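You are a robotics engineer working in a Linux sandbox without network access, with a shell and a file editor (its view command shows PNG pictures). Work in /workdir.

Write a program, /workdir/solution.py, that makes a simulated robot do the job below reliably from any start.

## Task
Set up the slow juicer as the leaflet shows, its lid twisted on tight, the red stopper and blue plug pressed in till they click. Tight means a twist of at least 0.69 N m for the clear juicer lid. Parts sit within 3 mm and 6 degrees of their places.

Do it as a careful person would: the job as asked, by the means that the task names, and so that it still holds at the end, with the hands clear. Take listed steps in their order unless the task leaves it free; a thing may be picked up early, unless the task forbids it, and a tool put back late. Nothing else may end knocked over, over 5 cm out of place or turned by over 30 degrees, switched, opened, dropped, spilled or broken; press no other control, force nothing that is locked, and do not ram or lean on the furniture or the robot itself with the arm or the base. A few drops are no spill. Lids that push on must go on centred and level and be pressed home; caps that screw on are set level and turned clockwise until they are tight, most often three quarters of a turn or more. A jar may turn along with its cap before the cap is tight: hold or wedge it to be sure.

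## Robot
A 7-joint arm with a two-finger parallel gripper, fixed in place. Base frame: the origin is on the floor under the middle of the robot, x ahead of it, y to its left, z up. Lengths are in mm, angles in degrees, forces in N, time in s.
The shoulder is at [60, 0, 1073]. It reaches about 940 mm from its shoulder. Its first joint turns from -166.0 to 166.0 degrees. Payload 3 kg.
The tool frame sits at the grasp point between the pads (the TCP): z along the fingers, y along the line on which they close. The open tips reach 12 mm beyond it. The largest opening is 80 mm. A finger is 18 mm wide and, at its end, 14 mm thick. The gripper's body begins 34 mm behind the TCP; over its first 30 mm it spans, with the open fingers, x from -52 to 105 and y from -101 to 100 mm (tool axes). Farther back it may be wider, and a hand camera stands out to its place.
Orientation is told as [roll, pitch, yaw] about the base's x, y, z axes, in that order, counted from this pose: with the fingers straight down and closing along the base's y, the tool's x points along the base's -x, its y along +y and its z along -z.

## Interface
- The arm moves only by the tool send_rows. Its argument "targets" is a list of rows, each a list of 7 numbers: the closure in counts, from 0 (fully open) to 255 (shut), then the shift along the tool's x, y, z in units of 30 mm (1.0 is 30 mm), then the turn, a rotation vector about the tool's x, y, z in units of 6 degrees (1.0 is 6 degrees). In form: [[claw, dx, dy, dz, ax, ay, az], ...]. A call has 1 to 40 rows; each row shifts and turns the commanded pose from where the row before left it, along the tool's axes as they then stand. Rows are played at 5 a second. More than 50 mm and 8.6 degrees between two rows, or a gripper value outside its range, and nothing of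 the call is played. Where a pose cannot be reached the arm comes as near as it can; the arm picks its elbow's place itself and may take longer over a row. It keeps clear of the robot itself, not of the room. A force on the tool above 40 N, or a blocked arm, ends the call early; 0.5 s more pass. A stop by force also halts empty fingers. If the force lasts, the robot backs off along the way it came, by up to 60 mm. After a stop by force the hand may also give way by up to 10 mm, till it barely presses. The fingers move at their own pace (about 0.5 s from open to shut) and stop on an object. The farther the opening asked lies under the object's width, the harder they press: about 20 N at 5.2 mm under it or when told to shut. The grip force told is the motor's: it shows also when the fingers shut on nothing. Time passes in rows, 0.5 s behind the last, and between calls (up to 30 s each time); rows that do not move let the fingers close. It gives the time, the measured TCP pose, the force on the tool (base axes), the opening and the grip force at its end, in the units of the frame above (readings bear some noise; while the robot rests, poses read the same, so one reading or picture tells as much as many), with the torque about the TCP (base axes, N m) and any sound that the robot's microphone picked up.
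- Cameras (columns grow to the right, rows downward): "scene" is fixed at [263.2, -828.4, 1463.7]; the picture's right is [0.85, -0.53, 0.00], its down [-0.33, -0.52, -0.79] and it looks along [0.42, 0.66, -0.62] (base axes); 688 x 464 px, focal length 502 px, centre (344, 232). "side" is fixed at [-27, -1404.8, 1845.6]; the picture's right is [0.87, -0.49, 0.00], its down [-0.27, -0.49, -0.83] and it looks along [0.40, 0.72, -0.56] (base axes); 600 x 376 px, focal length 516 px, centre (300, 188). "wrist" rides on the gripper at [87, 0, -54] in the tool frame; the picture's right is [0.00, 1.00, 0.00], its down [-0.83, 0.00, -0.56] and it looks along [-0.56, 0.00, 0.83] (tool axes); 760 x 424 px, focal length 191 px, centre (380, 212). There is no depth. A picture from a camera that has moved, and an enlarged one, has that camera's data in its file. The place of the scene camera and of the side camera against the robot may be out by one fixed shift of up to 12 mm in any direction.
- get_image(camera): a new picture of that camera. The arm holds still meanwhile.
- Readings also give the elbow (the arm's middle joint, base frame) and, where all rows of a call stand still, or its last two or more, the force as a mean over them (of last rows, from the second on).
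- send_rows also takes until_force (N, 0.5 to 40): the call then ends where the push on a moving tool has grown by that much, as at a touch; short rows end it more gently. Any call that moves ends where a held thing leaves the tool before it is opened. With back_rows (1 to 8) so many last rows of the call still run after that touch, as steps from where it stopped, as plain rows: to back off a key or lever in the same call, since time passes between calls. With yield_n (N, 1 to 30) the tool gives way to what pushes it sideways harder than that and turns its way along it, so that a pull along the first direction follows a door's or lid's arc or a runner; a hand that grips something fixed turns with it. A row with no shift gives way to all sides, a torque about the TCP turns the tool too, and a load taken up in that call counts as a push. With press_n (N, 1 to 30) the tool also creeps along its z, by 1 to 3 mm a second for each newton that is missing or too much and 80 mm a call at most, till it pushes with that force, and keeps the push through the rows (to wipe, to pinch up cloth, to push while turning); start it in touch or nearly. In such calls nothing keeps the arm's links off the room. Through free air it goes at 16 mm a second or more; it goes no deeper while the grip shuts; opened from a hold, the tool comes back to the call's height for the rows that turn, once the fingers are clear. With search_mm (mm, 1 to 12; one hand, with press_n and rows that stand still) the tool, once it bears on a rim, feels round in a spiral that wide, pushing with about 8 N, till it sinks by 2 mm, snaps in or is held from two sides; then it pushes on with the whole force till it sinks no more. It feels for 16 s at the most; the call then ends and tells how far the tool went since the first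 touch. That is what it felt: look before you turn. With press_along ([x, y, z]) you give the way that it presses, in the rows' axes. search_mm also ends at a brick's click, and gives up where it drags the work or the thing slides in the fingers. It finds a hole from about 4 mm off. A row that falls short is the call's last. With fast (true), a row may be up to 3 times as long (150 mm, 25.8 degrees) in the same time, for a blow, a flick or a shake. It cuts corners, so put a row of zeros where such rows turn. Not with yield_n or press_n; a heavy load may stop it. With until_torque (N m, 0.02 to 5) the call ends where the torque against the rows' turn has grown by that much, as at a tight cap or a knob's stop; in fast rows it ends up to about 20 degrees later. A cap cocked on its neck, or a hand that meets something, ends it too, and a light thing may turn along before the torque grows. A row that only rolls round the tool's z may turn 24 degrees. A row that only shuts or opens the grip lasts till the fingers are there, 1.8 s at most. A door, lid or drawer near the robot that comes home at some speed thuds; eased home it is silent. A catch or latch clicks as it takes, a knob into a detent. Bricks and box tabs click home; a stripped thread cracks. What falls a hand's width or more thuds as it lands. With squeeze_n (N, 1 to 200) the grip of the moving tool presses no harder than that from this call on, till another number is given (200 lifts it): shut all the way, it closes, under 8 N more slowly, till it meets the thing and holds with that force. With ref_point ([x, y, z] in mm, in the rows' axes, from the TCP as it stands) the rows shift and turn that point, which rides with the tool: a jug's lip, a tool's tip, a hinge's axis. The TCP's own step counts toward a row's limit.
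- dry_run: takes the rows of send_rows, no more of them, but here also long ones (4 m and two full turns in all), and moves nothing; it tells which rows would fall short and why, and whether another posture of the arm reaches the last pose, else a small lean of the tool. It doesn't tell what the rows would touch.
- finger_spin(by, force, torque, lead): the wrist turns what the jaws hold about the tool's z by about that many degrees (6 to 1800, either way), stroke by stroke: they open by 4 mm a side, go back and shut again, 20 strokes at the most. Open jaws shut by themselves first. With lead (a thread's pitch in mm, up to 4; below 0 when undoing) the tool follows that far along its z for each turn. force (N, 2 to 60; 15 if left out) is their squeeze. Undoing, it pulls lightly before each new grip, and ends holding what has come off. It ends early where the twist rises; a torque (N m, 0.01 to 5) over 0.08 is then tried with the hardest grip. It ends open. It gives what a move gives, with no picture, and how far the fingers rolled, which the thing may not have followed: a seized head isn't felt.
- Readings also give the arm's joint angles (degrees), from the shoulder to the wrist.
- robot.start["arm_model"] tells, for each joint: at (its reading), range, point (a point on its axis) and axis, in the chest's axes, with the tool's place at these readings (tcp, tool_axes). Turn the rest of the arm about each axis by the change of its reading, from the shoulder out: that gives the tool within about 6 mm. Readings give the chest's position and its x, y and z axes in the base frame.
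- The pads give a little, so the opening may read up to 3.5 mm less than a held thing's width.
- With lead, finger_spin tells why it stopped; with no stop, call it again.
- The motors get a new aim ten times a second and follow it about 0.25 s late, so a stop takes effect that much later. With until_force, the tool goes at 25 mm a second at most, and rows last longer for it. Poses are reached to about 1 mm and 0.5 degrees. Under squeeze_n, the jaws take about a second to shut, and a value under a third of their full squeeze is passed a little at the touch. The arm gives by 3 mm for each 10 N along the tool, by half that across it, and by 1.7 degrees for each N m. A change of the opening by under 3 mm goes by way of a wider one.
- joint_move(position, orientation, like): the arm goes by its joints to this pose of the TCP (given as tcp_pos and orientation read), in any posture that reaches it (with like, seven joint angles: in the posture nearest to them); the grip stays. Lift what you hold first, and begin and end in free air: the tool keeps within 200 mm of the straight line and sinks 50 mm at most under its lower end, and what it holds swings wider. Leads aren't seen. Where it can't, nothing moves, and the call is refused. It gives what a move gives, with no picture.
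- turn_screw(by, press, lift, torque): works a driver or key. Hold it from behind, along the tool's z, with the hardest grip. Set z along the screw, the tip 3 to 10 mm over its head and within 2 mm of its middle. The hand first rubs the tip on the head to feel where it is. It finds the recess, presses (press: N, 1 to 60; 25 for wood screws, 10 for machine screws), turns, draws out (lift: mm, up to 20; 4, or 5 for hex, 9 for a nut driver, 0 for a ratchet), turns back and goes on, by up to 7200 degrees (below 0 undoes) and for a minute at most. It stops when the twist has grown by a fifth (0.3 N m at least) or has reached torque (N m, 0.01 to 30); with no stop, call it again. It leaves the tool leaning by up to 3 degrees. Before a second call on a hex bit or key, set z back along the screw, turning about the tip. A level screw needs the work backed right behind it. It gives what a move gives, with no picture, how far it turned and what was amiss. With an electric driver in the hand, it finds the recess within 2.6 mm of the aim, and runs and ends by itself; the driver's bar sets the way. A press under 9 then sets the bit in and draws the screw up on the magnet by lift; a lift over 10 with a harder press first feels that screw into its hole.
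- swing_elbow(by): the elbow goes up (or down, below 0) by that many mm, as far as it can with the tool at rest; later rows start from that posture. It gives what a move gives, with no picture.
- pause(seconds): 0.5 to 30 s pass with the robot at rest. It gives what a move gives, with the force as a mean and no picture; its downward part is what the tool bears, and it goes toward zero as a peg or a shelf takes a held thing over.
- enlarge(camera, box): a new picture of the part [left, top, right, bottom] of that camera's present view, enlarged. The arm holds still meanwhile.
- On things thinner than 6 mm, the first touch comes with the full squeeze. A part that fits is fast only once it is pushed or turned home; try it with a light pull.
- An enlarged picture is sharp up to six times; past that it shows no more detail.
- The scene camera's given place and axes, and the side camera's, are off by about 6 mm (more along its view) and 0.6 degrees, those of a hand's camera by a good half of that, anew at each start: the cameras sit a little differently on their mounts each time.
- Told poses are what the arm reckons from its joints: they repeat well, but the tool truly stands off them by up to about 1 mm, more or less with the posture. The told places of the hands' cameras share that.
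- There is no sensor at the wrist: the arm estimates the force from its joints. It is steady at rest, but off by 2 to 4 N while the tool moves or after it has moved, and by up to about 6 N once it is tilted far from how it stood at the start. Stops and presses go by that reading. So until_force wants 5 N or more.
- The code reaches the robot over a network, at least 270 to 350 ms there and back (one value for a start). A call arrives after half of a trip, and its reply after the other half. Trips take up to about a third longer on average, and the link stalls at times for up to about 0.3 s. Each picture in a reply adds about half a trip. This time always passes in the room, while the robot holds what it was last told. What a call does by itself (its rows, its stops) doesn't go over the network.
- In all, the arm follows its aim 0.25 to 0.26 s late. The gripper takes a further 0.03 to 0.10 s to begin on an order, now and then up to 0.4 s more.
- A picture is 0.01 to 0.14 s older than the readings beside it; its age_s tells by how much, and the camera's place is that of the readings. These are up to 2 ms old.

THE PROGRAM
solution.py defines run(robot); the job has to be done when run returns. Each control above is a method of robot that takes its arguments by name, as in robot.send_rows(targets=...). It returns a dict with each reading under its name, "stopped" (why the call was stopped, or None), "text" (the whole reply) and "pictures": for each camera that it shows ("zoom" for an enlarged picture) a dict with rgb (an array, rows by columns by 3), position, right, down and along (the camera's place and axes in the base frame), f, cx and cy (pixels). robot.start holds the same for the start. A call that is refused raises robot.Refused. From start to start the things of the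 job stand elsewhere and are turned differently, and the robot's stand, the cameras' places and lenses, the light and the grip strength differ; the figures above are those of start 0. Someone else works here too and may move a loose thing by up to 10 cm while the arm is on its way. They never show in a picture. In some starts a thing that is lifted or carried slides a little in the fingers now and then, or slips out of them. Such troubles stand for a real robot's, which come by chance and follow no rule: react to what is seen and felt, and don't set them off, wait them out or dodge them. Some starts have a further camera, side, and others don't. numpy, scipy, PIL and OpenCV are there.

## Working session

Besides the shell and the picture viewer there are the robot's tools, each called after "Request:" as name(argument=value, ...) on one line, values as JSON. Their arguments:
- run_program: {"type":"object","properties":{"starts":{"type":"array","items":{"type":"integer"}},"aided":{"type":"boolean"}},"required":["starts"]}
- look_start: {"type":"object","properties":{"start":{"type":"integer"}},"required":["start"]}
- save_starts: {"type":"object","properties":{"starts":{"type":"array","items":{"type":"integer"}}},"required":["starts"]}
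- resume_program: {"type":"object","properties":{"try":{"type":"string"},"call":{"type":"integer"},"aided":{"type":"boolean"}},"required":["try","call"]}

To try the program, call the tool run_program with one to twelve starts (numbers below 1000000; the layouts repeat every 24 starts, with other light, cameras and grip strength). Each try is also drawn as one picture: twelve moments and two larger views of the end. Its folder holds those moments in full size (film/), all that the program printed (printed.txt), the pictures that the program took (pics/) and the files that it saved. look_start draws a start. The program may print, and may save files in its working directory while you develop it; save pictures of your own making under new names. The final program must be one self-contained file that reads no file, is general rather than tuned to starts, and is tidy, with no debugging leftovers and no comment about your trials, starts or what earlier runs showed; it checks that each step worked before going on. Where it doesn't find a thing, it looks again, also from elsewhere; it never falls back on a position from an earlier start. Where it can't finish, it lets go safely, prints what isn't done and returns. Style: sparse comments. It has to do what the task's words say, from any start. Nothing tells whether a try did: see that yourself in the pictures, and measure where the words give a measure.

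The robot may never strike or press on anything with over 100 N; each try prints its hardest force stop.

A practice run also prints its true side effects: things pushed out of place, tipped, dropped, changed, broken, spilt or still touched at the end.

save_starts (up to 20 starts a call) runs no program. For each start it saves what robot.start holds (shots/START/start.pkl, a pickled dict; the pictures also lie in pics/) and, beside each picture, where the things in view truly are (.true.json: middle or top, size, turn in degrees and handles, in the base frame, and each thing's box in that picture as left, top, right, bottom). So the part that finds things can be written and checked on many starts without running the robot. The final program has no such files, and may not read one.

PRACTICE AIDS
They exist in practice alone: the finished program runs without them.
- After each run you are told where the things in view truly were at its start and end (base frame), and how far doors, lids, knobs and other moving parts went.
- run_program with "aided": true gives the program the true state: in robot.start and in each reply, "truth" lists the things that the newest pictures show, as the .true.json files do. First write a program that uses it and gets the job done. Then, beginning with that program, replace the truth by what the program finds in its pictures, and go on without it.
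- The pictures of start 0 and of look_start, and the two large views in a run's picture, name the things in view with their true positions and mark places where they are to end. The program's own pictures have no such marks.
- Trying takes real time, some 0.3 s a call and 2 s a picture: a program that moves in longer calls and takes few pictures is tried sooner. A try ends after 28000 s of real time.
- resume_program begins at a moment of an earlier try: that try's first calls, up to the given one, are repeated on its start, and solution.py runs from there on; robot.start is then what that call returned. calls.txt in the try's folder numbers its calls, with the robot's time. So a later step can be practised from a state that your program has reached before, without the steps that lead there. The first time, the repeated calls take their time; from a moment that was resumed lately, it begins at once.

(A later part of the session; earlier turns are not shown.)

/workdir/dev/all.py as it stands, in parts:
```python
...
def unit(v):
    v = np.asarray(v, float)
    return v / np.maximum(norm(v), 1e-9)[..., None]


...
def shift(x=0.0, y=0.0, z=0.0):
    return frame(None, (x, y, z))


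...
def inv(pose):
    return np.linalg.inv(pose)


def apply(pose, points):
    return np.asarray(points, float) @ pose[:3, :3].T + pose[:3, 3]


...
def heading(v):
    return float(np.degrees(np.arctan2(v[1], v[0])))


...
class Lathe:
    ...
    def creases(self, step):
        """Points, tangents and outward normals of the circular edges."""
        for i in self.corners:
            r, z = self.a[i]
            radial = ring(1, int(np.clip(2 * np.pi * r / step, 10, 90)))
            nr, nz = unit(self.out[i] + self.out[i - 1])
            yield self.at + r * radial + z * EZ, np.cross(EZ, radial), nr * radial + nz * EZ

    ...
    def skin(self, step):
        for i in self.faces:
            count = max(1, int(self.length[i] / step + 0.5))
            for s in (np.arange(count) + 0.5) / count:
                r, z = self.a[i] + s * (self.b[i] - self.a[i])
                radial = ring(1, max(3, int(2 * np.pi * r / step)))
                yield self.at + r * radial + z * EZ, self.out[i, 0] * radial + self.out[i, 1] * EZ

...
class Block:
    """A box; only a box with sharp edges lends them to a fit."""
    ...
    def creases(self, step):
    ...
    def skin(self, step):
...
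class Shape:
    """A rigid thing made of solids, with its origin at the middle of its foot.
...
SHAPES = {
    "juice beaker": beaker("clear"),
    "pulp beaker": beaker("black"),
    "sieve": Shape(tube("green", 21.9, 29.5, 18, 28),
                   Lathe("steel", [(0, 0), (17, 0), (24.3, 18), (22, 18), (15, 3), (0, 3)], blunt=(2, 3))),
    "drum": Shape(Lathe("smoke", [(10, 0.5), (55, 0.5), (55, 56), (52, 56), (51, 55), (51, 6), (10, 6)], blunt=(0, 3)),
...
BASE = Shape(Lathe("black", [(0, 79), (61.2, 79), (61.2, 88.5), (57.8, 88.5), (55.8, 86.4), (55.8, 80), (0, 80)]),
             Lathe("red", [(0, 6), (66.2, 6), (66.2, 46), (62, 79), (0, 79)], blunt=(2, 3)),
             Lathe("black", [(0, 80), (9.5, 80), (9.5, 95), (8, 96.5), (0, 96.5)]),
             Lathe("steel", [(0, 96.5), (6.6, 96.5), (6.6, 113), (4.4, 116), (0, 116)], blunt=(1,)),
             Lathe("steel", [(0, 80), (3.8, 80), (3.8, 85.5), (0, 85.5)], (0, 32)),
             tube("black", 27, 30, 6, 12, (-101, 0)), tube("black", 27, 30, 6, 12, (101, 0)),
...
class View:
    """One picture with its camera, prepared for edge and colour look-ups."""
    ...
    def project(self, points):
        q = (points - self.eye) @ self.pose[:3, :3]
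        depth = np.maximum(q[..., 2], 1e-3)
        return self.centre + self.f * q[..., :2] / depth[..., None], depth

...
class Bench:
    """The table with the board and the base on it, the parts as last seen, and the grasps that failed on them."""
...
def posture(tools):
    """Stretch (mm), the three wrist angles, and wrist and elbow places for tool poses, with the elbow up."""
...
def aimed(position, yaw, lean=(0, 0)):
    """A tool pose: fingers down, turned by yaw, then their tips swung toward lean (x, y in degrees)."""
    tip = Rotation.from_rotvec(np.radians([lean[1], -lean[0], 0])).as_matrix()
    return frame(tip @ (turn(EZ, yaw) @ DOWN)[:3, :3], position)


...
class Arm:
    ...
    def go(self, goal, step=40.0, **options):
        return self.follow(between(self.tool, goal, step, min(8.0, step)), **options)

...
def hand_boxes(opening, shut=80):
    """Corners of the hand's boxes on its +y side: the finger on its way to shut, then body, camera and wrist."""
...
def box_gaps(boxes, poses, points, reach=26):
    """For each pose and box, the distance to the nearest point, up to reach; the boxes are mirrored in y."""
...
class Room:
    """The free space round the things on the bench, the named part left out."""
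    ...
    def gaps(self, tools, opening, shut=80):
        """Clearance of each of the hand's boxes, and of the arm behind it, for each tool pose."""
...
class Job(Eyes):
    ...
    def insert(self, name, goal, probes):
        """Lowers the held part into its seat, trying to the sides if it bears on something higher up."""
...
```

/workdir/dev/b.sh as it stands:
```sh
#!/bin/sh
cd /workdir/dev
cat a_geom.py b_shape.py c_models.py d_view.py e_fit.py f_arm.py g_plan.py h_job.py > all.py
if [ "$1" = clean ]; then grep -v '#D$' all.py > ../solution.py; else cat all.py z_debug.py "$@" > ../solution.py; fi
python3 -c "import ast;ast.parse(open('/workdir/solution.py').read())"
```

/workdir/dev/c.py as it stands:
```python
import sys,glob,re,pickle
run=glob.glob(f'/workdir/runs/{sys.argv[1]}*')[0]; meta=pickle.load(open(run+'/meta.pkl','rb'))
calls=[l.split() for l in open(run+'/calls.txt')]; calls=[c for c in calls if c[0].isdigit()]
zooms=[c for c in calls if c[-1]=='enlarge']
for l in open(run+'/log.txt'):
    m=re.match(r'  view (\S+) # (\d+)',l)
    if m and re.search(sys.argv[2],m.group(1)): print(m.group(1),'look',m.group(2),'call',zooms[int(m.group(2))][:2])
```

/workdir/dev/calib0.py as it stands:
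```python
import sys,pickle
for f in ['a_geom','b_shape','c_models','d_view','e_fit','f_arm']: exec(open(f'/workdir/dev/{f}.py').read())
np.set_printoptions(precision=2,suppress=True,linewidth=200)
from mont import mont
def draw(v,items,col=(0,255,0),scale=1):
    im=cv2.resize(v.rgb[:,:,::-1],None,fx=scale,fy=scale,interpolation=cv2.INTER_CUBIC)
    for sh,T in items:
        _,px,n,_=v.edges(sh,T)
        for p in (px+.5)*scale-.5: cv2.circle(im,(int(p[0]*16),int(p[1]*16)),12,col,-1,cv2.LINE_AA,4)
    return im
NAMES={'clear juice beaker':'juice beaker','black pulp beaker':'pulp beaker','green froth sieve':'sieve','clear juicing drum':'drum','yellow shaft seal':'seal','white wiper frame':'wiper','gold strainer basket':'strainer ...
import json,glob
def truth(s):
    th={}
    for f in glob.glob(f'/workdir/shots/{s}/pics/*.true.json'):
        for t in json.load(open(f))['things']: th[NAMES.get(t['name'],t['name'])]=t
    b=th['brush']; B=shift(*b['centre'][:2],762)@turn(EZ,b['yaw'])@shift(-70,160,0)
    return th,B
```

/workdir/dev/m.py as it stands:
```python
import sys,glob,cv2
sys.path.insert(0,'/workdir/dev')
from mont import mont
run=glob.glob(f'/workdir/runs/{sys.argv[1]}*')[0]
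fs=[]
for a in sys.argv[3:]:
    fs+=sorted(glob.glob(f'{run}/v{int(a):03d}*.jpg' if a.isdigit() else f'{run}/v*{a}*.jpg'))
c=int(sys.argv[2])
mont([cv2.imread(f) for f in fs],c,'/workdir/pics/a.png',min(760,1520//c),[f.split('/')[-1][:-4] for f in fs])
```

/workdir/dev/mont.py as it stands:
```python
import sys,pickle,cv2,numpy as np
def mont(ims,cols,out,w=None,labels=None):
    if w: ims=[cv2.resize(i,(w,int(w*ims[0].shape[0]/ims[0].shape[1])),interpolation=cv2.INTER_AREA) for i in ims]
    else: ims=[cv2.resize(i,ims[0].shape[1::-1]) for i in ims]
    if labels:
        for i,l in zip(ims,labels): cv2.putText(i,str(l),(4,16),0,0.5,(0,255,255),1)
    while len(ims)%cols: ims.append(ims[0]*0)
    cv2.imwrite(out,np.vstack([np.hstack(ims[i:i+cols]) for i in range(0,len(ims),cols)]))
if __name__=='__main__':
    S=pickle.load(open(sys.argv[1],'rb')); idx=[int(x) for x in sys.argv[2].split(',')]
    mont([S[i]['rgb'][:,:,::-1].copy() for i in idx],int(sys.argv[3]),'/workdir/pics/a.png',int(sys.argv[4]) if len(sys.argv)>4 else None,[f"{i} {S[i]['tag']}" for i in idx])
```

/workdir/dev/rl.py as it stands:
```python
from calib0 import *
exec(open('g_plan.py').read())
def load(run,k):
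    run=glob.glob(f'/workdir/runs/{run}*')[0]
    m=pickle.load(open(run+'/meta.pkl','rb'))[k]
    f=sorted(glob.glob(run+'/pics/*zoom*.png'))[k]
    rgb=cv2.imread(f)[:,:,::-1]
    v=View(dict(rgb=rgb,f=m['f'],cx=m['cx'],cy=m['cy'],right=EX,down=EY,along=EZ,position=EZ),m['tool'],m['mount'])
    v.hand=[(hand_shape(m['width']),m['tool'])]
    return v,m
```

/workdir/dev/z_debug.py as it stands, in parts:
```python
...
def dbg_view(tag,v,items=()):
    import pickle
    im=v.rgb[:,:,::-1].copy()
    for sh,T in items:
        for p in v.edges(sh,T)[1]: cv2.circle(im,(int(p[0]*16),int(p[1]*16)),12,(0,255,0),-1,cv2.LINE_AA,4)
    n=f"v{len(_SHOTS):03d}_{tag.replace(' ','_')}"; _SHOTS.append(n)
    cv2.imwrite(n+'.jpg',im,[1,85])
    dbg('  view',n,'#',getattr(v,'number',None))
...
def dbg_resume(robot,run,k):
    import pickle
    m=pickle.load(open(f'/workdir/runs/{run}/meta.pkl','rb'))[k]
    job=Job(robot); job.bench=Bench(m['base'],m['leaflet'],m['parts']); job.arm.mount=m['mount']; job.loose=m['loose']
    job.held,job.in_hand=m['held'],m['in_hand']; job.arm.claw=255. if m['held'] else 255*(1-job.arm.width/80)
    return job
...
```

```bash
cd /workdir && for s in 28 30 29; do grep -m1 -B8 -A12 "  twist" runs/033_start$s/log.txt | grep -v "view\|travel" | cut -c1-150; echo; done
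```

```text
    . 512.5 p [543.2, 374.6, 1013.3] F [-0.7, -0.4, 1.5] T [0.27, -0.12, 0.18] w 65.8 0.1 | 
    . 515.3 p [543.0, 374.5, 968.6] F [-1.5, 0.6, 0.4] T [0.18, -0.17, 0.37] w 65.8 0.0 | 
    . 516.3 p [543.1, 374.5, 968.7] F [-0.9, 0.0, 0.1] T [0.21, -0.1, 0.28] w 65.8 0.1 | 
    . 518.0 p [543.2, 374.4, 968.7] F [-1.3, 0.0, -0.2] T [0.22, -0.14, 0.27] w 47.7 36.9 | mean force: [-1.05, 0.09, -0.1]
    . 519.2 p [543.2, 374.4, 968.7] F [-1.9, -0.5, 3.7] T [0.18, -0.09, 0.28] w 47.7 37.3 | 
    . 525.8 p [542.6, 375.1, 966.6] F [-1.6, -1.0, 1.7] T [0.27, 0.0, 0.13] w 46.9 37.5 | stopped in row 23: the torque grew by the amount asked; the 
  twist 0 True 106.0 
    . 527.9 p [544.8, 375.6, 969.4] F [5.3, 0.8, 6.0] T [0.17, -0.08, 0.56] w 46.2 36.4 | 
    . 529.5 p [544.9, 375.7, 969.4] F [-1.1, 0.7, 0.8] T [0.18, -0.05, 0.09] w 66.2 0.0 | mean force: [-0.77, 0.61, 0.96]
    . 531.1 p [542.3, 375.9, 1011.8] F [-0.8, 0.8, 1.2] T [0.27, -0.1, 0.02] w 66.2 0.0 | 
  seated lid 1.25 [0.9] d=[1.2 3.4 0.2] tilt=0.2 yaw=0.0
    . 533.6 p [471.1, 304.3, 1091.8] F [-0.6, -0.1, 0.4] T [0.14, -0.09, 0.15] w 66.2 0.0 | 
  seated again lid [1.4 1.3] d=[1.1 3.3 0.5] tilt=0.2 yaw=-0.0
    . 536.4 p [473.6, 302.8, 1091.7] F [-0.6, 0.1, -0.2] T [0.04, -0.21, 0.14] w 66.2 0.1 | 
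    check lid 1.0 0.87

    . 697.5 p [613.9, 373.4, 1013.6] F [0.7, -1.4, 0.0] T [0.05, 0.01, -0.01] w 65.8 0.1 | 
    . 700.3 p [614.0, 373.2, 967.9] F [-0.1, -0.7, 1.5] T [0.2, 0.07, 0.17] w 65.8 0.2 | 
    . 701.3 p [613.3, 373.1, 968.2] F [-1.7, -2.7, 0.0] T [0.4, -0.17, 0.15] w 65.8 0.1 | 
    . 703.0 p [613.2, 373.2, 968.0] F [1.1, 1.0, -0.5] T [0.23, 0.16, 0.19] w 47.6 39.1 | mean force: [0.72, 0.1, -0.19]
    . 704.0 p [613.2, 373.3, 968.0] F [1.5, -1.1, 1.7] T [0.19, 0.21, 0.18] w 47.6 38.7 | 
    . 709.5 p [613.1, 374.1, 966.1] F [0.6, -0.7, 1.4] T [0.02, 0.02, 0.33] w 47.6 39.1 | stopped in row 20: the torque grew by the amount asked; the 
  twist 0 True 92.1 
    . 712.0 p [615.5, 375.2, 970.1] F [6.8, 0.6, 3.3] T [0.13, -0.28, 0.34] w 45.8 39.2 | 
    . 713.6 p [615.5, 375.2, 970.1] F [-0.3, -0.6, 0.3] T [0.28, 0.07, 0.06] w 65.8 0.1 | mean force: [-0.3, -0.94, -0.03]
    . 715.2 p [613.0, 374.7, 1011.2] F [0.1, -1.2, -0.6] T [0.16, 0.07, -0.03] w 65.8 0.1 | 
  seated lid 0.44 [0.9] d=[1.9 3.2 1. ] tilt=2.2 yaw=0.0
    . 717.7 p [542.5, 303.2, 1093.0] F [0.5, -0.9, 1.4] T [0.18, 0.07, 0.11] w 65.8 0.1 | 
  seated again lid [1.5 1.4] d=[4.8 5.4 3.8] tilt=3.7 yaw=-0.0
    . 720.6 p [544.3, 301.6, 1092.1] F [1.2, -0.7, 0.5] T [0.06, 0.21, 0.1] w 65.8 0.1 | 
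    check lid 1.04 0.9

    . 527.6 p [612.9, 444.8, 1013.9] F [0.3, -1.9, -0.5] T [0.17, 0.18, 0.0] w 65.9 0.0 | 
    . 530.5 p [613.7, 443.3, 967.1] F [0.2, -2.1, -1.6] T [0.24, 0.05, 0.01] w 65.9 0.1 | 
    . 531.5 p [612.8, 444.2, 969.0] F [-1.1, -1.4, -0.7] T [0.16, -0.12, 0.03] w 65.9 0.1 | 
    . 533.2 p [612.7, 444.2, 968.6] F [-1.4, -1.4, -0.9] T [0.14, -0.11, 0.06] w 46.9 40.1 | mean force: [-1.27, -1.4, -0.7]
    . 534.2 p [612.7, 444.2, 968.6] F [-1.3, -1.4, 1.2] T [0.13, -0.08, 0.07] w 46.9 39.9 | 
    . 539.3 p [612.6, 446.0, 966.7] F [-2.5, -1.8, -0.9] T [0.18, -0.02, 0.11] w 47.1 39.5 | stopped in row 20: the torque grew by the amount asked; t
  twist 0 True 92.1 
    . 541.3 p [615.0, 446.9, 971.2] F [5.4, 4.0, 4.6] T [0.04, -0.1, 0.07] w 46.2 36.5 | 
    . 543.3 p [615.1, 447.0, 971.1] F [-1.3, -1.5, -1.4] T [0.1, 0.1, -0.07] w 66.1 0.0 | mean force: [-1.19, -0.9, -1.05]
    . 544.9 p [612.6, 446.3, 1011.4] F [0.9, -2.2, -0.8] T [0.16, 0.22, -0.04] w 66.1 0.1 | 
  seated lid 1.1 [0.8] d=[-1.6  0.4 -0.3] tilt=0.1 yaw=0.0
    . 548.7 p [797.7, 115.3, 1091.2] F [-0.4, -1.1, -2.7] T [0.08, -0.12, -0.06] w 66.1 0.1 | 
    check hopper 1.0 1.0
    check pusher 1.34 1.0
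MOVE hopper True 3.99 32.0 22 t 548.7
    . 555.4 p [857.1, 174.1, 911.2] F [-0.3, 1.1, 0.0] T [-0.18, 0.47, -0.11] w 22.2 0.1 | 
```

```bash
cd /workdir && python3 dev/s.py 033_start35 -v 215 320 -r | cut -c1-170
```

```text
. 217.5 p [698.9, 31.6, 840.9] F [-1.0, -0.1, 1.8] w 58.0 26.9 | stopped in row 15: force
down (0, 0) d=[ 0.1 0.3 -0.5] tilt=0.2 yaw=-0.2
. 218.8 p [698.9, 31.6, 840.8] F [-0.6, 0.1, 1.1] w 66.9 0.1 | 
. 220.5 p [698.1, 32.1, 886.2] F [-0.7, 1.2, 0.7] w 66.9 0.1 |
seated sieve 1.26 [1.] d=[ 0.1 0.7 -0. ] tilt=0.1 yaw=-0.0
view v016_sieve_seated # 23
. 224.8 p [599.2, 252.2, 1092.9] F [-0.8, -0.2, 0.6] w 66.9 0.1 |
travel err d=[ 1.1 -1.7 -0.9] tilt=0.2 yaw=-0.2 strain 0.0 elbow [ 0.8 -2. 0.2] [21.9, 7.5, 3.4, 105.8, -0.5, 67.0, 25.4]
MOVE drum True 1.92 20.0 22 t 224.8
. 252.5 p [798.5, 209.2, 912.4] F [-1.6, -0.1, 0.7] w 22.1 0.0 |
travel err d=[ 0.8 -1.1 -0.4] tilt=0.4 yaw=0.1 strain 0.04 elbow [ 9.1 -28.6 -3.7] [7.3, 47.9, 14.6, 72.3, -22.5, 57.3, -132.9]
confirm drum [1.5] [1.] d=[ 2.4 1.6 -1.3] tilt=0.2 yaw=0.1
view v017_drum # 25
. 256.5 p [796.5, 211.2, 853.3] F [-0.7, 0.9, 1.6] w 22.1 0.0 |
confirm drum [1.5 1.6] [1. 0.9] d=[-0.3 0. -0.2] tilt=0.1 yaw=-0.1
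view v018_drum # 26
. 258.2 p [799.5, 210.2, 844.7] F [0.3, -0.7, -0.1] w 22.1 0.0 |
. 260.7 p [803.5, 205.7, 808.9] F [-0.4, 0.8, 0.4] w 22.1 0.0 |
grasp err d=[0.3 0.1 0.7] tilt=0.4 yaw=0.1
. 262.0 p [803.4, 206.0, 808.6] F [-1.1, 0.8, 0.1] w 4.5 26.8 | 
. 263.4 p [802.5, 206.1, 842.8] F [-0.8, 0.4, -0.9] w 4.5 26.8 |
. 268.9 p [673.1, -24.0, 937.7] F [0.4, 2.6, -1.0] w 4.2 26.8 |
travel err d=[-0.4 0.2 0.6] tilt=0.3 yaw=-0.5 strain 0.0 elbow [-0.4 17. -0.4] [8.1, 29.5, -8.8, 95.3, -6.3, 72.7, -27.6]
in hand 0.58 0.61 [0.8] tool [1.3 0.3 0.7] d=[ 0.5 -1.4 -0.2] tilt=0.5 yaw=0.6
host 0.25 [0.8] d=[ 0.1 -0.6 -0. ] tilt=0.0 yaw=-0.1
view v019_drum_hover # 27
. 271.1 p [673.1, -24.0, 938.4] F [0.1, 2.6, -0.8] w 4.2 27.3 | 
. 272.4 p [674.8, -22.9, 927.9] F [-0.8, 2.4, -0.6] w 4.2 27.2 |
. 277.7 p [673.4, -23.9, 890.1] F [-2.4, 3.6, 0.0] w 4.5 27.0 | stopped in row 22: force
down (0, 0) d=[ 0.7 -0.8 3.1] tilt=0.2 yaw=0.3
. 279.0 p [672.8, -24.8, 890.0] F [-1.0, 1.3, -0.2] w 12.3 0.0 | 
. 280.7 p [686.7, -16.3, 931.6] F [-1.3, 1.5, 0.0] w 12.3 0.1 |
seated drum 1.29 [0.9] d=[-1. -1.2 -0.6] tilt=0.1 yaw=1.5
view v020_drum_seated # 28
. 284.2 p [598.9, -93.6, 1091.9] F [-0.6, 1.1, 0.9] w 12.3 0.1 |
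travel err d=[0.3 0.1 0.1] tilt=0.2 yaw=0.3 strain 0.0 elbow [-0.6 -0.7 0.7] [4.0, -1.1, -13.8, 116.7, -0.1, 64.3, -9.3]
MOVE stopper True 18.97 15.0 36 t 284.2
. 305.4 p [592.7, -97.2, 911.9] F [-0.6, -0.4, 1.1] w 36.4 0.0 |
travel err d=[ 0.8 -1.2 -0.1] tilt=0.1 yaw=-0.1 strain 0.56 elbow [ 2.3 12.7 -0.9] [3.7, 9.5, -13.1, 138.0, 20.5, 19.8, -37.4]
confirm stopper [1.5] [1.] d=[ 0.2 -0.2 -0.1] tilt=0.1 yaw=-0.0
view v021_stopper # 30
. 310.2 p [593.8, -95.4, 832.8] F [-1.3, 0.6, 0.6] w 36.4 0.0 |
confirm stopper [1.5 1.4] [1. 1.] d=[ 0. -0.1 0. ] tilt=0.0 yaw=-0.0
view v022_stopper # 31
. 312.1 p [595.4, -96.4, 823.6] F [-1.2, -0.5, 1.4] w 36.4 0.1 |
. 314.9 p [603.4, -94.1, 794.6] F [-0.8, 0.5, 0.8] w 36.4 0.1 | stopped in row 8: force
. 316.0 p [604.4, -94.0, 793.7] F [-3.0, 1.1, 9.4] w 36.4 0.0 |
TROUBLE the hand met something on its way t 316.0
. 318.3 p [595.0, -95.7, 823.5] F [-1.2, 0.1, 0.6] w 36.4 0.1 |
```

```bash
cd /workdir && python3 dev/m.py 033_start35 2 21 22 && python3 - <<'E'
import sys,os; os.chdir('/workdir/dev'); sys.path.insert(0,'.'); sys.argv=['x']
from rl import *
np.set_printoptions(precision=1,suppress=True)
M=pickle.load(open('/workdir/runs/033_start35/meta.pkl','rb')); m=M[31]; B=m['base']
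print({n:(inv(B)@P)[:3,3].round().tolist() for n,P in m['parts'].items()})
T=m['tool']@shift(z=40); print((inv(B)@T).round(2))
room=Room(Bench(B,m['leaflet'],m['parts']),'stopper'); print(room.gaps(T[None],36,18))
for n,P in m['parts'].items():
    g=box_gaps(hand_boxes(36,18),T[None],apply(P,SHAPES[n].cloud))[0]
    if g.min()<20: print(n,g)
print('base',box_gaps(hand_boxes(36,18),T[None],apply(B,BASE.cloud))[0], posture(T))
E
```

```text
{'brush': [70.0, -161.0, 0.0], 'hopper': [412.0, -24.0, -0.0], 'sieve': [-102.0, -1.0, 48.0], 'strainer': [-238.0, -95.0, -0.0], 'auger': [272.0, -104.0, 0.0], 'seal': [-8.0, -235.0, -2.0], 'plug': [152.0, -221.0, 0.0], 'stopper': [24.0, -93.0, -0.0], 'wiper': [-388.0, -102.0, 0.0], 'lid': [228.0, 28.0, -0.0], 'drum': [-1.0, -1.0, 80.0], 'pulp beaker': [102.0, 0.0, 8.0], 'pusher': [416.0, 71.0, -0.0], 'juice beaker': [-102.0, -1.0, 8.0]}
[[  0.2  -1.   -0.   23.7]
 [ -0.9  -0.2   0.2 -95.2]
 [ -0.3  -0.   -1.   32.1]
 [  0.    0.    0.    1. ]]
[[12.7 21.6 26.  20.3 10.6 12.8  3.4 26.  76.1]]
brush [26.  26.  26.  26.  10.3 12.6  9.2 26. ]
stopper [ 0.  14.6 26.  26.  26.  26.  26.  26. ]
drum [26.  26.  26.  26.  26.  26.   3.4 26. ]
base [19.8 21.5 26.  20.3 23.4 26.   7.  26. ] (np.float64(439.2806935307341), np.float64(35.86325223344977), np.float64(6.890346919844587), np.float64(-50.99101792982), array([487. , -44.3, 979.8]), array([ 280.2,  -22.9, 1313.1]))
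```

View /workdir/pics/a.png

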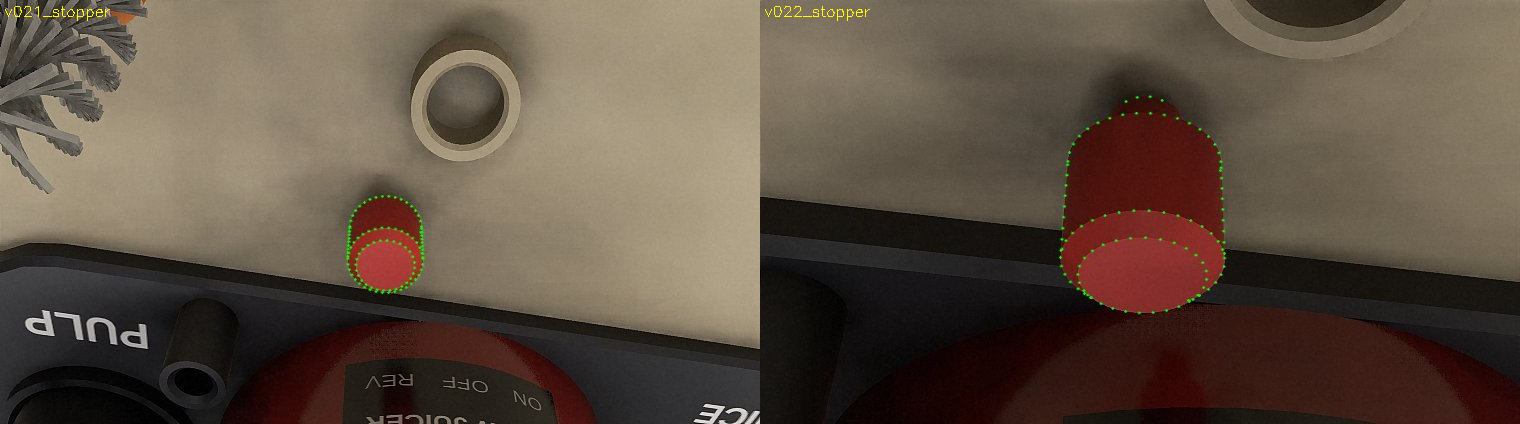

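```bash
cd /workdir && python3 - <<'E'
import cv2,glob,numpy as np
f=sorted(glob.glob('runs/033_start35/pics/*zoom*.png'))
ims=[cv2.imread(f[k]) for k in (0,1,2,3)]
cv2.imwrite('pics/a.png',np.vstack([np.hstack(ims[:2]),np.hstack(ims[2:])]))
E
python3 dev/c.py 033_start35 stopper | head -30; python3 dev/s.py 033_start35 -v 320 520 -r | grep -E "MOVE|force|TROUBLE" | cut -c1-150
```

```text
v021_stopper look 30 call ['95', '305.8']
v022_stopper look 31 call ['97', '310.6']
v023_stopper look 33 call ['105', '344.1']
v024_stopper look 34 call ['107', '349.0']
v025_stopper look 36 call ['115', '382.7']
v026_stopper look 37 call ['117', '387.6']
v027_stopper look 39 call ['125', '421.0']
v028_stopper look 40 call ['127', '425.8']
v029_stopper look 42 call ['135', '461.7']
v030_stopper look 43 call ['137', '466.4']
v031_stopper look 45 call ['145', '499.4']
v032_stopper look 46 call ['147', '504.4']
v035_stopper look 52 call ['171', '591.0']
v036_stopper look 53 call ['173', '596.0']
v037_stopper_hover look 54 call ['179', '608.0']
v038_stopper_seated look 55 call ['184', '616.3']
v039_stopper_again look 56 call ['186', '621.2']
v040_stopper look 60 call ['194', '643.8']
v042_stopper look 63 call ['201', '664.1']
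v043_stopper look 64 call ['203', '669.3']
v044_stopper_hover look 65 call ['209', '679.6']
v045_stopper_seated look 66 call ['214', '687.3']
v047_stopper look 69 call ['230', '724.8']
v048_stopper look 70 call ['232', '728.0']
v049_stopper_hover look 71 call ['238', '736.3']
v050_stopper_seated look 72 call ['243', '744.2']
v053_stopper look 76 call ['261', '783.3']
v054_stopper look 77 call ['263', '786.6']
v055_stopper_hover look 78 call ['269', '795.2']
v056_stopper_seated look 79 call ['274', '802.7']
MOVE stopper True 23.02 15.0 36 t 320.9
. 353.0 p [604.3, -94.4, 794.4] F [-1.3, -1.0, 1.0] w 36.4 0.0 | stopped in row 7: force
TROUBLE the hand met something on its way t 354.1
MOVE stopper True 27.03 15.0 36 t 359.0
. 391.8 p [603.6, -94.6, 794.3] F [-0.3, -1.0, 1.7] w 36.4 0.1 | stopped in row 8: force
TROUBLE the hand met something on its way t 392.9
MOVE stopper True 31.0 15.0 36 t 397.9
. 429.9 p [603.6, -94.7, 794.4] F [0.7, -0.6, 1.9] w 36.4 0.2 | stopped in row 8: force
TROUBLE the hand met something on its way t 431.0
MOVE stopper True 35.04 15.0 36 t 436.0
. 470.5 p [603.4, -94.2, 794.7] F [-0.9, -1.2, 1.0] w 36.4 0.2 | stopped in row 8: force
TROUBLE the hand met something on its way t 471.8
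MOVE stopper True 39.06 15.0 36 t 476.8
. 508.4 p [604.2, -94.5, 794.2] F [-0.5, -0.6, 2.0] w 36.4 0.0 | stopped in row 8: force
TROUBLE the hand met something on its way t 509.5
MOVE brush False 42.48 45.0 30 t 514.5
```

View /workdir/pics/a.png

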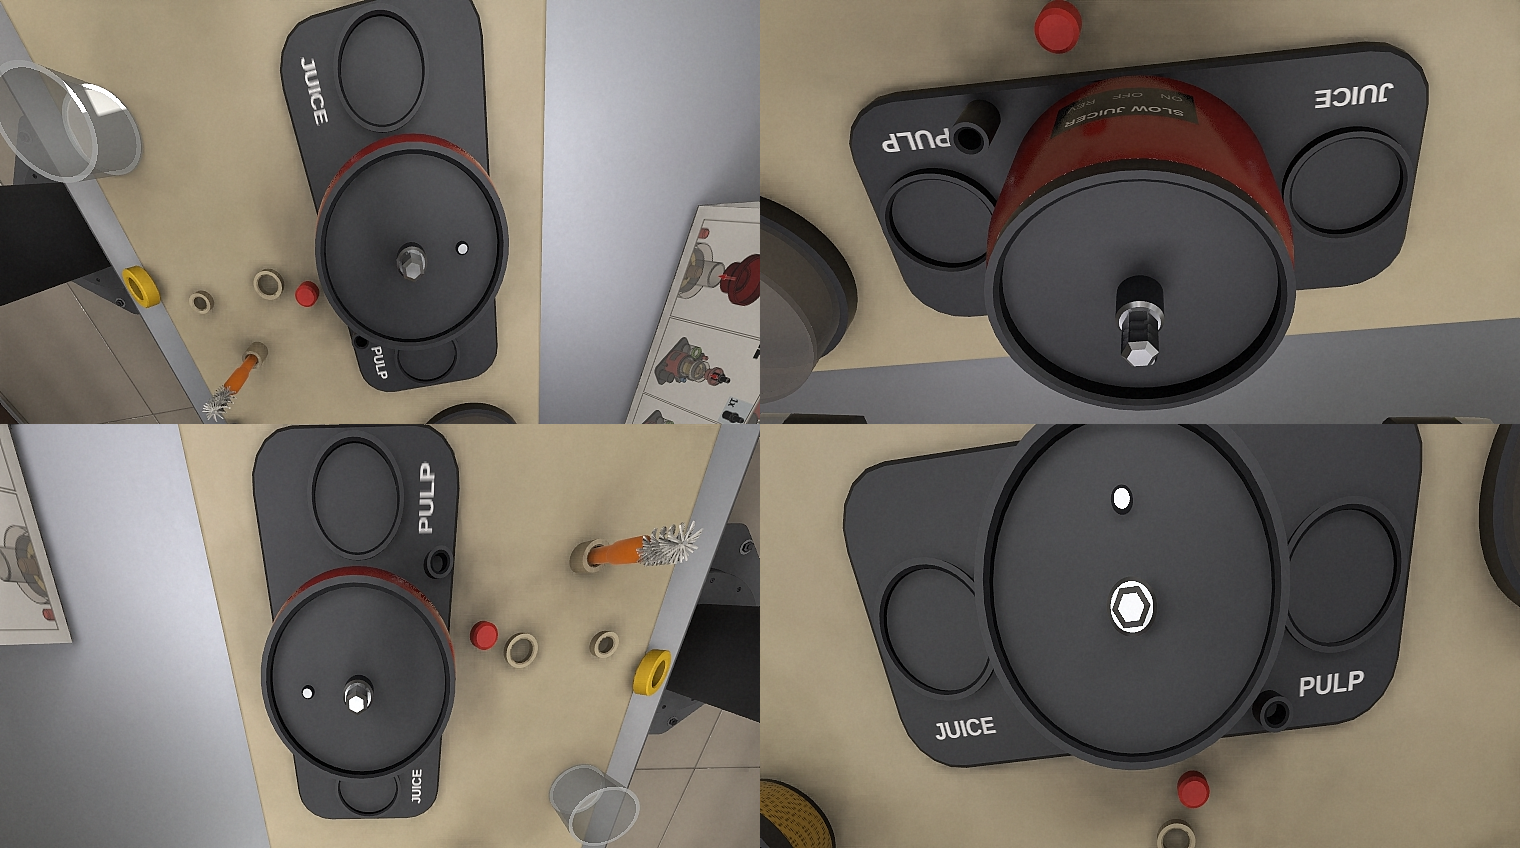

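```bash
cd /workdir/dev && python3 - <<'E'
import sys,os; sys.argv=['x']
from rl import *
np.set_printoptions(precision=0,suppress=True,linewidth=200)
M=pickle.load(open('/workdir/runs/033_start35/meta.pkl','rb')); m=M[31]; B=m['base']
T=m['tool'].copy(); T[:3,3]=[604.3,-94.4,794.4]
for n,sh,P in (('base',BASE,B),('drum',SHAPES['drum'],m['parts']['drum']),('brush',SHAPES['brush'],m['parts']['brush'])):
    cl=np.vstack([p for s in sh.solids for p,*_ in (*s.skin(1.5),*s.creases(1.5))])
    q=apply(inv(T)@P,cl)
    print(n)
    for z0 in range(-120,-10,10):
        s=q[(q[:,2]>=z0)&(q[:,2]<z0+10)]
        if len(s): k=np.abs(s[:,0]).argmin(); s2=s[np.abs(s[:,1])<5]; print('  z',z0,'nearest',s[k],'at y=0:',s2[:,0].max() if len(s2) else None)
E
ls ../start0/pics ../shots | head -30
```

```text
base
  z -60 nearest [-108.    7.  -51.] at y=0: -108.83764693013896
  z -50 nearest [-49.   7. -41.] at y=0: -48.77266553066943
  z -40 nearest [-44.   8. -31.] at y=0: -44.53051604946919
  z -30 nearest [-40.   7. -21.] at y=0: -40.55857460673757
  z -20 nearest [-37.   7. -11.] at y=0: -36.57365040106789
drum
  z -90 nearest [-64.   8. -80.] at y=0: -64.88059373482679
  z -80 nearest [-62.   8. -71.] at y=0: -62.18068539287911
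  z -70 nearest [-59.   8. -61.] at y=0: -59.48077705093144
  z -60 nearest [-57.   8. -51.] at y=0: -56.78086870898376
  z -50 nearest [-54.   8. -41.] at y=0: -54.080960367036084
  z -40 nearest [-53.   9. -36.] at y=0: -52.923856791915654
  z -30 nearest [-74. -18. -30.] at y=0: -74.31489635629285
  z -20 nearest [-112.  -45.  -20.] at y=0: -112.79627789568268
brush
  z -100 nearest [ 42. -34. -94.] at y=0: None
  z -90 nearest [ 44. -34. -90.] at y=0: None
  z -80 nearest [ 46. -34. -80.] at y=0: None
  z -70 nearest [ 49. -34. -70.] at y=0: None
  z -60 nearest [ 54. -34. -59.] at y=0: None
  z -50 nearest [ 56. -34. -50.] at y=0: None
  z -40 nearest [ 59. -34. -39.] at y=0: None
  z -30 nearest [ 63. -33. -29.] at y=0: None
  z -20 nearest [ 66. -32. -20.] at y=0: None
../shots:
0
1
10
11
12
13
14
15
16
17
18
19
2
3
4
5
6
7
8
9

../start0/pics:
000_scene.json
000_scene.png
000_side.json
000_side.png
000_wrist.json
000_wrist.png
```

```bash
cd /workdir/dev && cat > x1.py <<'E'
def run(robot):
    job=dbg_resume(robot,'033_start35',4); arm=job.arm
    cam=View(robot.get_image(camera='scene')['pictures']['scene'])
    p=np.array([480.,-250,1100]); arm.go(aimed(p,-20))
    d=cam.eye-p; yaw=heading(d)
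    for k,(a,lean) in enumerate(((90,0),(90,-30),(180,-30),(135,-30))):
        T=aimed(p,yaw+a,-lean*unit(d[:2])); arm.go(T)
        x,y=cam.project(apply(arm.tool,(0,0,-55)))[0]; h=110
        z=robot.enlarge(camera='scene',box=[int(x-h),int(max(y-h*.67,0)),int(x+h),int(max(y-h*.67,0)+2*h*.67)])['pictures']['zoom']
        sh=Shape(*(Block(None, low * [1, side, 1], high * [1, side, 1],sharp=True) for low, high in hand_boxes(80)[3:7] for side in (-1, 1)), step=4)
        dbg_view('hand',View(z),[(sh,arm.tool)] if k!=1 else [])
E
./b.sh x1.py
```

```text
(no output)
```

Request:
resume_program(try="033_start35", call=1)

```text
start 35: the program crashed; ended at 7 s after 2 calls; force stops 0; side effects: none; picture: runs/034_start35/film.png
truly, at the start (base frame, mm): clear juice beaker middle [495.0, 41.0, 791.0], turned 142.0 degrees; black pulp beaker middle [557.0, -530.0, 779.0], turned -93.0 degrees; green froth sieve middle [500.0, -292.0, 776.0], turned -74.0 degrees; clear juicing drum middle [816.0, 255.0, 789.0], turned 42.0 degrees; yellow shaft seal middle [461.0, -63.0, 764.0], turned -102.0 degrees; white wiper frame middle [597.0, 318.0, 794.0], turned 32.0 degrees; gold strainer basket middle [604.0, 168.0, 800.0], turned -81.0 degrees; brown auger middle [595.0, -342.0, 805.0], turned 124.0 degrees; red hopper middle [675.0, -483.0, 783.0], turned 85.0 degrees; black pusher middle [771.0, -487.0, 801.0], turned -167.0 degrees; orange cleaning brush middle [538.0, -140.0, 818.0], turned -90.0 degrees; clear juicer lid middle [728.0, -298.0, 810.0], turned -90.0 degrees; red spout stopper middle [606.0, -94.0, 774.0], turned 173.0 degrees; blue pulp plug middle [478.0, -223.0, 774.0], turned -71.0 degrees
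truly, at the end (base frame, mm): clear juice beaker middle [495.0, 41.0, 791.0], turned 142.0 degrees; black pulp beaker middle [557.0, -530.0, 779.0], turned -93.0 degrees; green froth sieve middle [500.0, -292.0, 776.0], turned -74.0 degrees; clear juicing drum middle [816.0, 255.0, 789.0], turned 42.0 degrees; yellow shaft seal middle [461.0, -63.0, 764.0], turned -102.0 degrees; white wiper frame middle [597.0, 318.0, 794.0], turned 32.0 degrees; gold strainer basket middle [604.0, 168.0, 800.0], turned -81.0 degrees; brown auger middle [595.0, -342.0, 805.0], turned 124.0 degrees; red hopper middle [675.0, -483.0, 783.0], turned 85.0 degrees; black pusher middle [771.0, -487.0, 801.0], turned -167.0 degrees; orange cleaning brush middle [538.0, -140.0, 818.0], turned -90.0 degrees; clear juicer lid middle [728.0, -298.0, 810.0], turned -90.0 degrees; red spout stopper middle [606.0, -94.0, 774.0], turned 173.0 degrees; blue pulp plug middle [478.0, -223.0, 774.0], turned -71.0 degrees; juicer motor base middle [698.0, -70.0, 820.0], turned -90.0 degrees; beige prep board middle [638.0, -70.0, 767.0], turned -90.0 degrees
Traceback (most recent call last):
  File "solution.py", line 1878, in run
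    p=np.array([480.,-250,1100]); arm.go(aimed(p,-20))
                                  ~~~~~~^^^^^^^^^^^^^^
  File "solution.py", line 914, in go
    return self.follow(between(self.tool, goal, step, min(8.0, step)), **options)
           ~~~~~~~~~~~^^^^^^^^^^^^^^^^^^^^^^^^^^^^^^^^^^^^^^^^^^^^^^^^^^^^^^^^^^^
  File "solution.py", line 908, in follow
    if not self.play([[*s[:3, 3], *Rotation.from_matrix(s[:3, :3]).as_rotvec(degrees=True)] for s in steps],
           ~~~~~~~~~^^^^^^^^^^^^^^^^^^^^^^^^^^^^^^^^^^^^^^^^^^^^^^^^^^^^^^^^^^^^^^^^^^^^^^^^^^^^^^^^^^^^^^^^
  File "solution.py", line 903, in play
    return self.note(self.robot.send_rows(targets=rows, **options))
                     ~~~~~~~~~~~~~~~~~~~~^^^^^^^^^^^^^^^^^^^^^^^^^
Refused: -0.3187499999999932 is not a number from 0 to 255
```

```bash
cd /workdir && python3 dev/m.py 034_start35 2 0 1 2 3
```

```text
Traceback (most recent call last):
  File "/workdir/dev/m.py", line 9, in <module>
    mont([cv2.imread(f) for f in fs],c,'/workdir/pics/a.png',min(760,1520//c),[f.split('/')[-1][:-4] for f in fs])
    ~~~~^^^^^^^^^^^^^^^^^^^^^^^^^^^^^^^^^^^^^^^^^^^^^^^^^^^^^^^^^^^^^^^^^^^^^^^^^^^^^^^^^^^^^^^^^^^^^^^^^^^^^^^^^^
  File "/workdir/dev/mont.py", line 8, in mont
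    cv2.imwrite(out,np.vstack([np.hstack(ims[i:i+cols]) for i in range(0,len(ims),cols)]))
                    ~~~~~~~~~^^^^^^^^^^^^^^^^^^^^^^^^^^^^^^^^^^^^^^^^^^^^^^^^^^^^^^^^^^^^
ValueError: need at least one array to concatenate
```

View /workdir/pics/a.png

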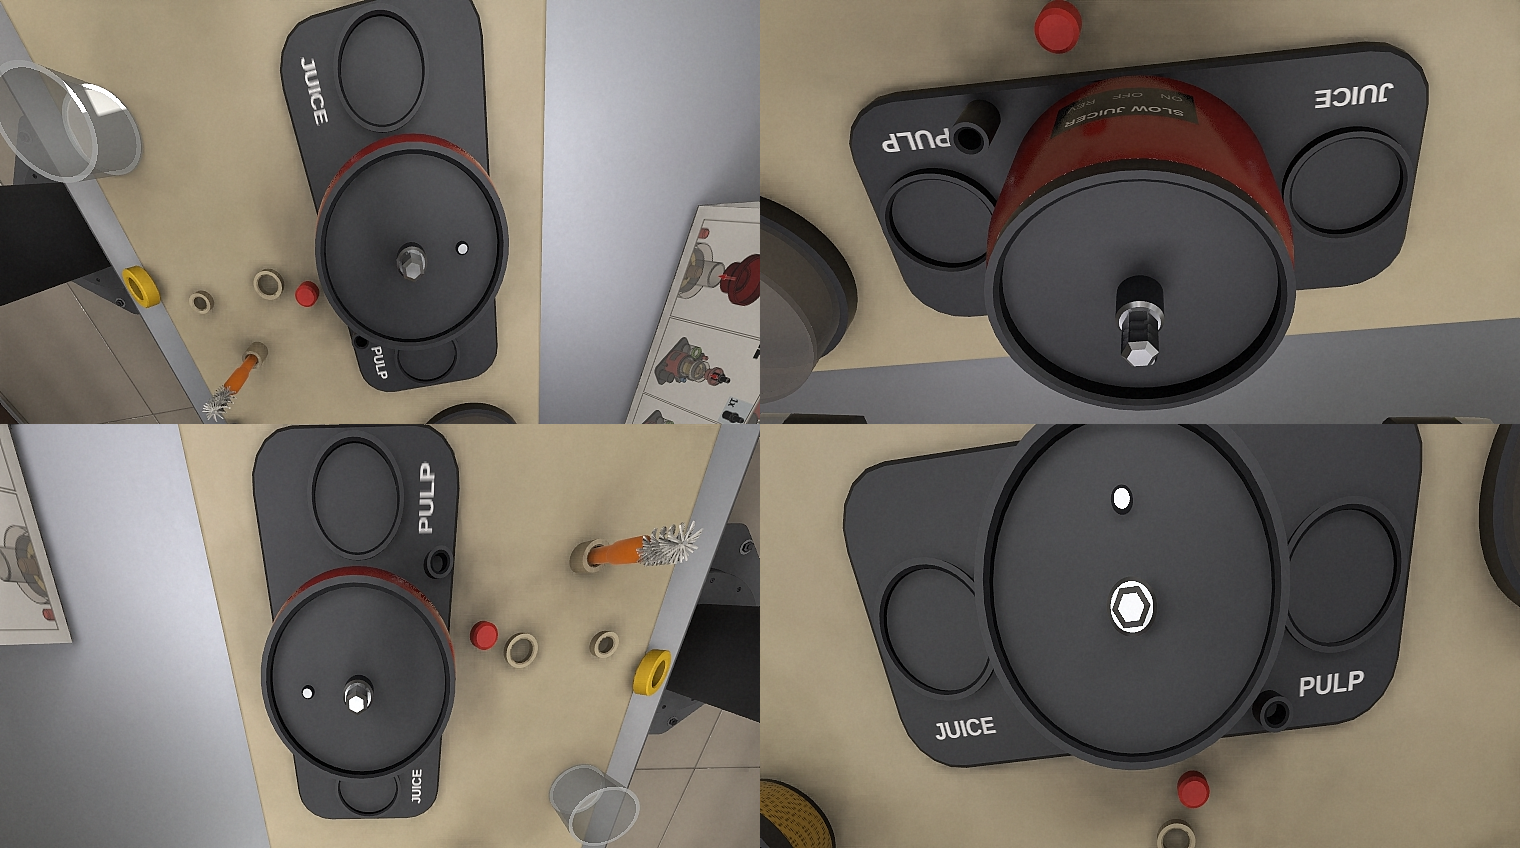

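```bash
cd /workdir/dev && sed -i 's|255\*(1-job.arm.width/80)|max(0.,255*(1-job.arm.width/80))|' z_debug.py && ./b.sh x1.py
```

```text
(no output)
```

Request:
resume_program(try="033_start35", call=1)

```text
start 35: the program ran to its end; ended at 20 s after 10 calls; force stops 0; side effects: none; picture: runs/035_start35/film.png
truly, at the start (base frame, mm): clear juice beaker middle [495.0, 41.0, 791.0], turned 142.0 degrees; black pulp beaker middle [557.0, -530.0, 779.0], turned -93.0 degrees; green froth sieve middle [500.0, -292.0, 776.0], turned -74.0 degrees; clear juicing drum middle [816.0, 255.0, 789.0], turned 42.0 degrees; yellow shaft seal middle [461.0, -63.0, 764.0], turned -102.0 degrees; white wiper frame middle [597.0, 318.0, 794.0], turned 32.0 degrees; gold strainer basket middle [604.0, 168.0, 800.0], turned -81.0 degrees; brown auger middle [595.0, -342.0, 805.0], turned 124.0 degrees; red hopper middle [675.0, -483.0, 783.0], turned 85.0 degrees; black pusher middle [771.0, -487.0, 801.0], turned -167.0 degrees; orange cleaning brush middle [538.0, -140.0, 818.0], turned -90.0 degrees; clear juicer lid middle [728.0, -298.0, 810.0], turned -90.0 degrees; red spout stopper middle [606.0, -94.0, 774.0], turned 173.0 degrees; blue pulp plug middle [478.0, -223.0, 774.0], turned -71.0 degrees
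truly, at the end (base frame, mm): clear juice beaker middle [495.0, 41.0, 791.0], turned 142.0 degrees; black pulp beaker middle [557.0, -530.0, 779.0], turned -93.0 degrees; green froth sieve middle [500.0, -292.0, 776.0], turned -74.0 degrees; clear juicing drum middle [816.0, 255.0, 789.0], turned 42.0 degrees; yellow shaft seal middle [461.0, -63.0, 764.0], turned -102.0 degrees; white wiper frame middle [597.0, 318.0, 794.0], turned 32.0 degrees; gold strainer basket middle [604.0, 168.0, 800.0], turned -81.0 degrees; brown auger middle [595.0, -342.0, 805.0], turned 124.0 degrees; red hopper middle [675.0, -483.0, 783.0], turned 85.0 degrees; black pusher middle [771.0, -487.0, 801.0], turned -167.0 degrees; orange cleaning brush middle [538.0, -140.0, 818.0], turned -90.0 degrees; clear juicer lid middle [728.0, -298.0, 810.0], turned -90.0 degrees; red spout stopper middle [606.0, -94.0, 774.0], turned 173.0 degrees; blue pulp plug middle [478.0, -223.0, 774.0], turned -71.0 degrees; juicer motor base middle [698.0, -70.0, 820.0], turned -90.0 degrees; beige prep board middle [638.0, -70.0, 767.0], turned -90.0 degrees
```

```bash
cd /workdir && python3 dev/m.py 035_start35 2 0 1 2 3
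```

```text
(no output)
```

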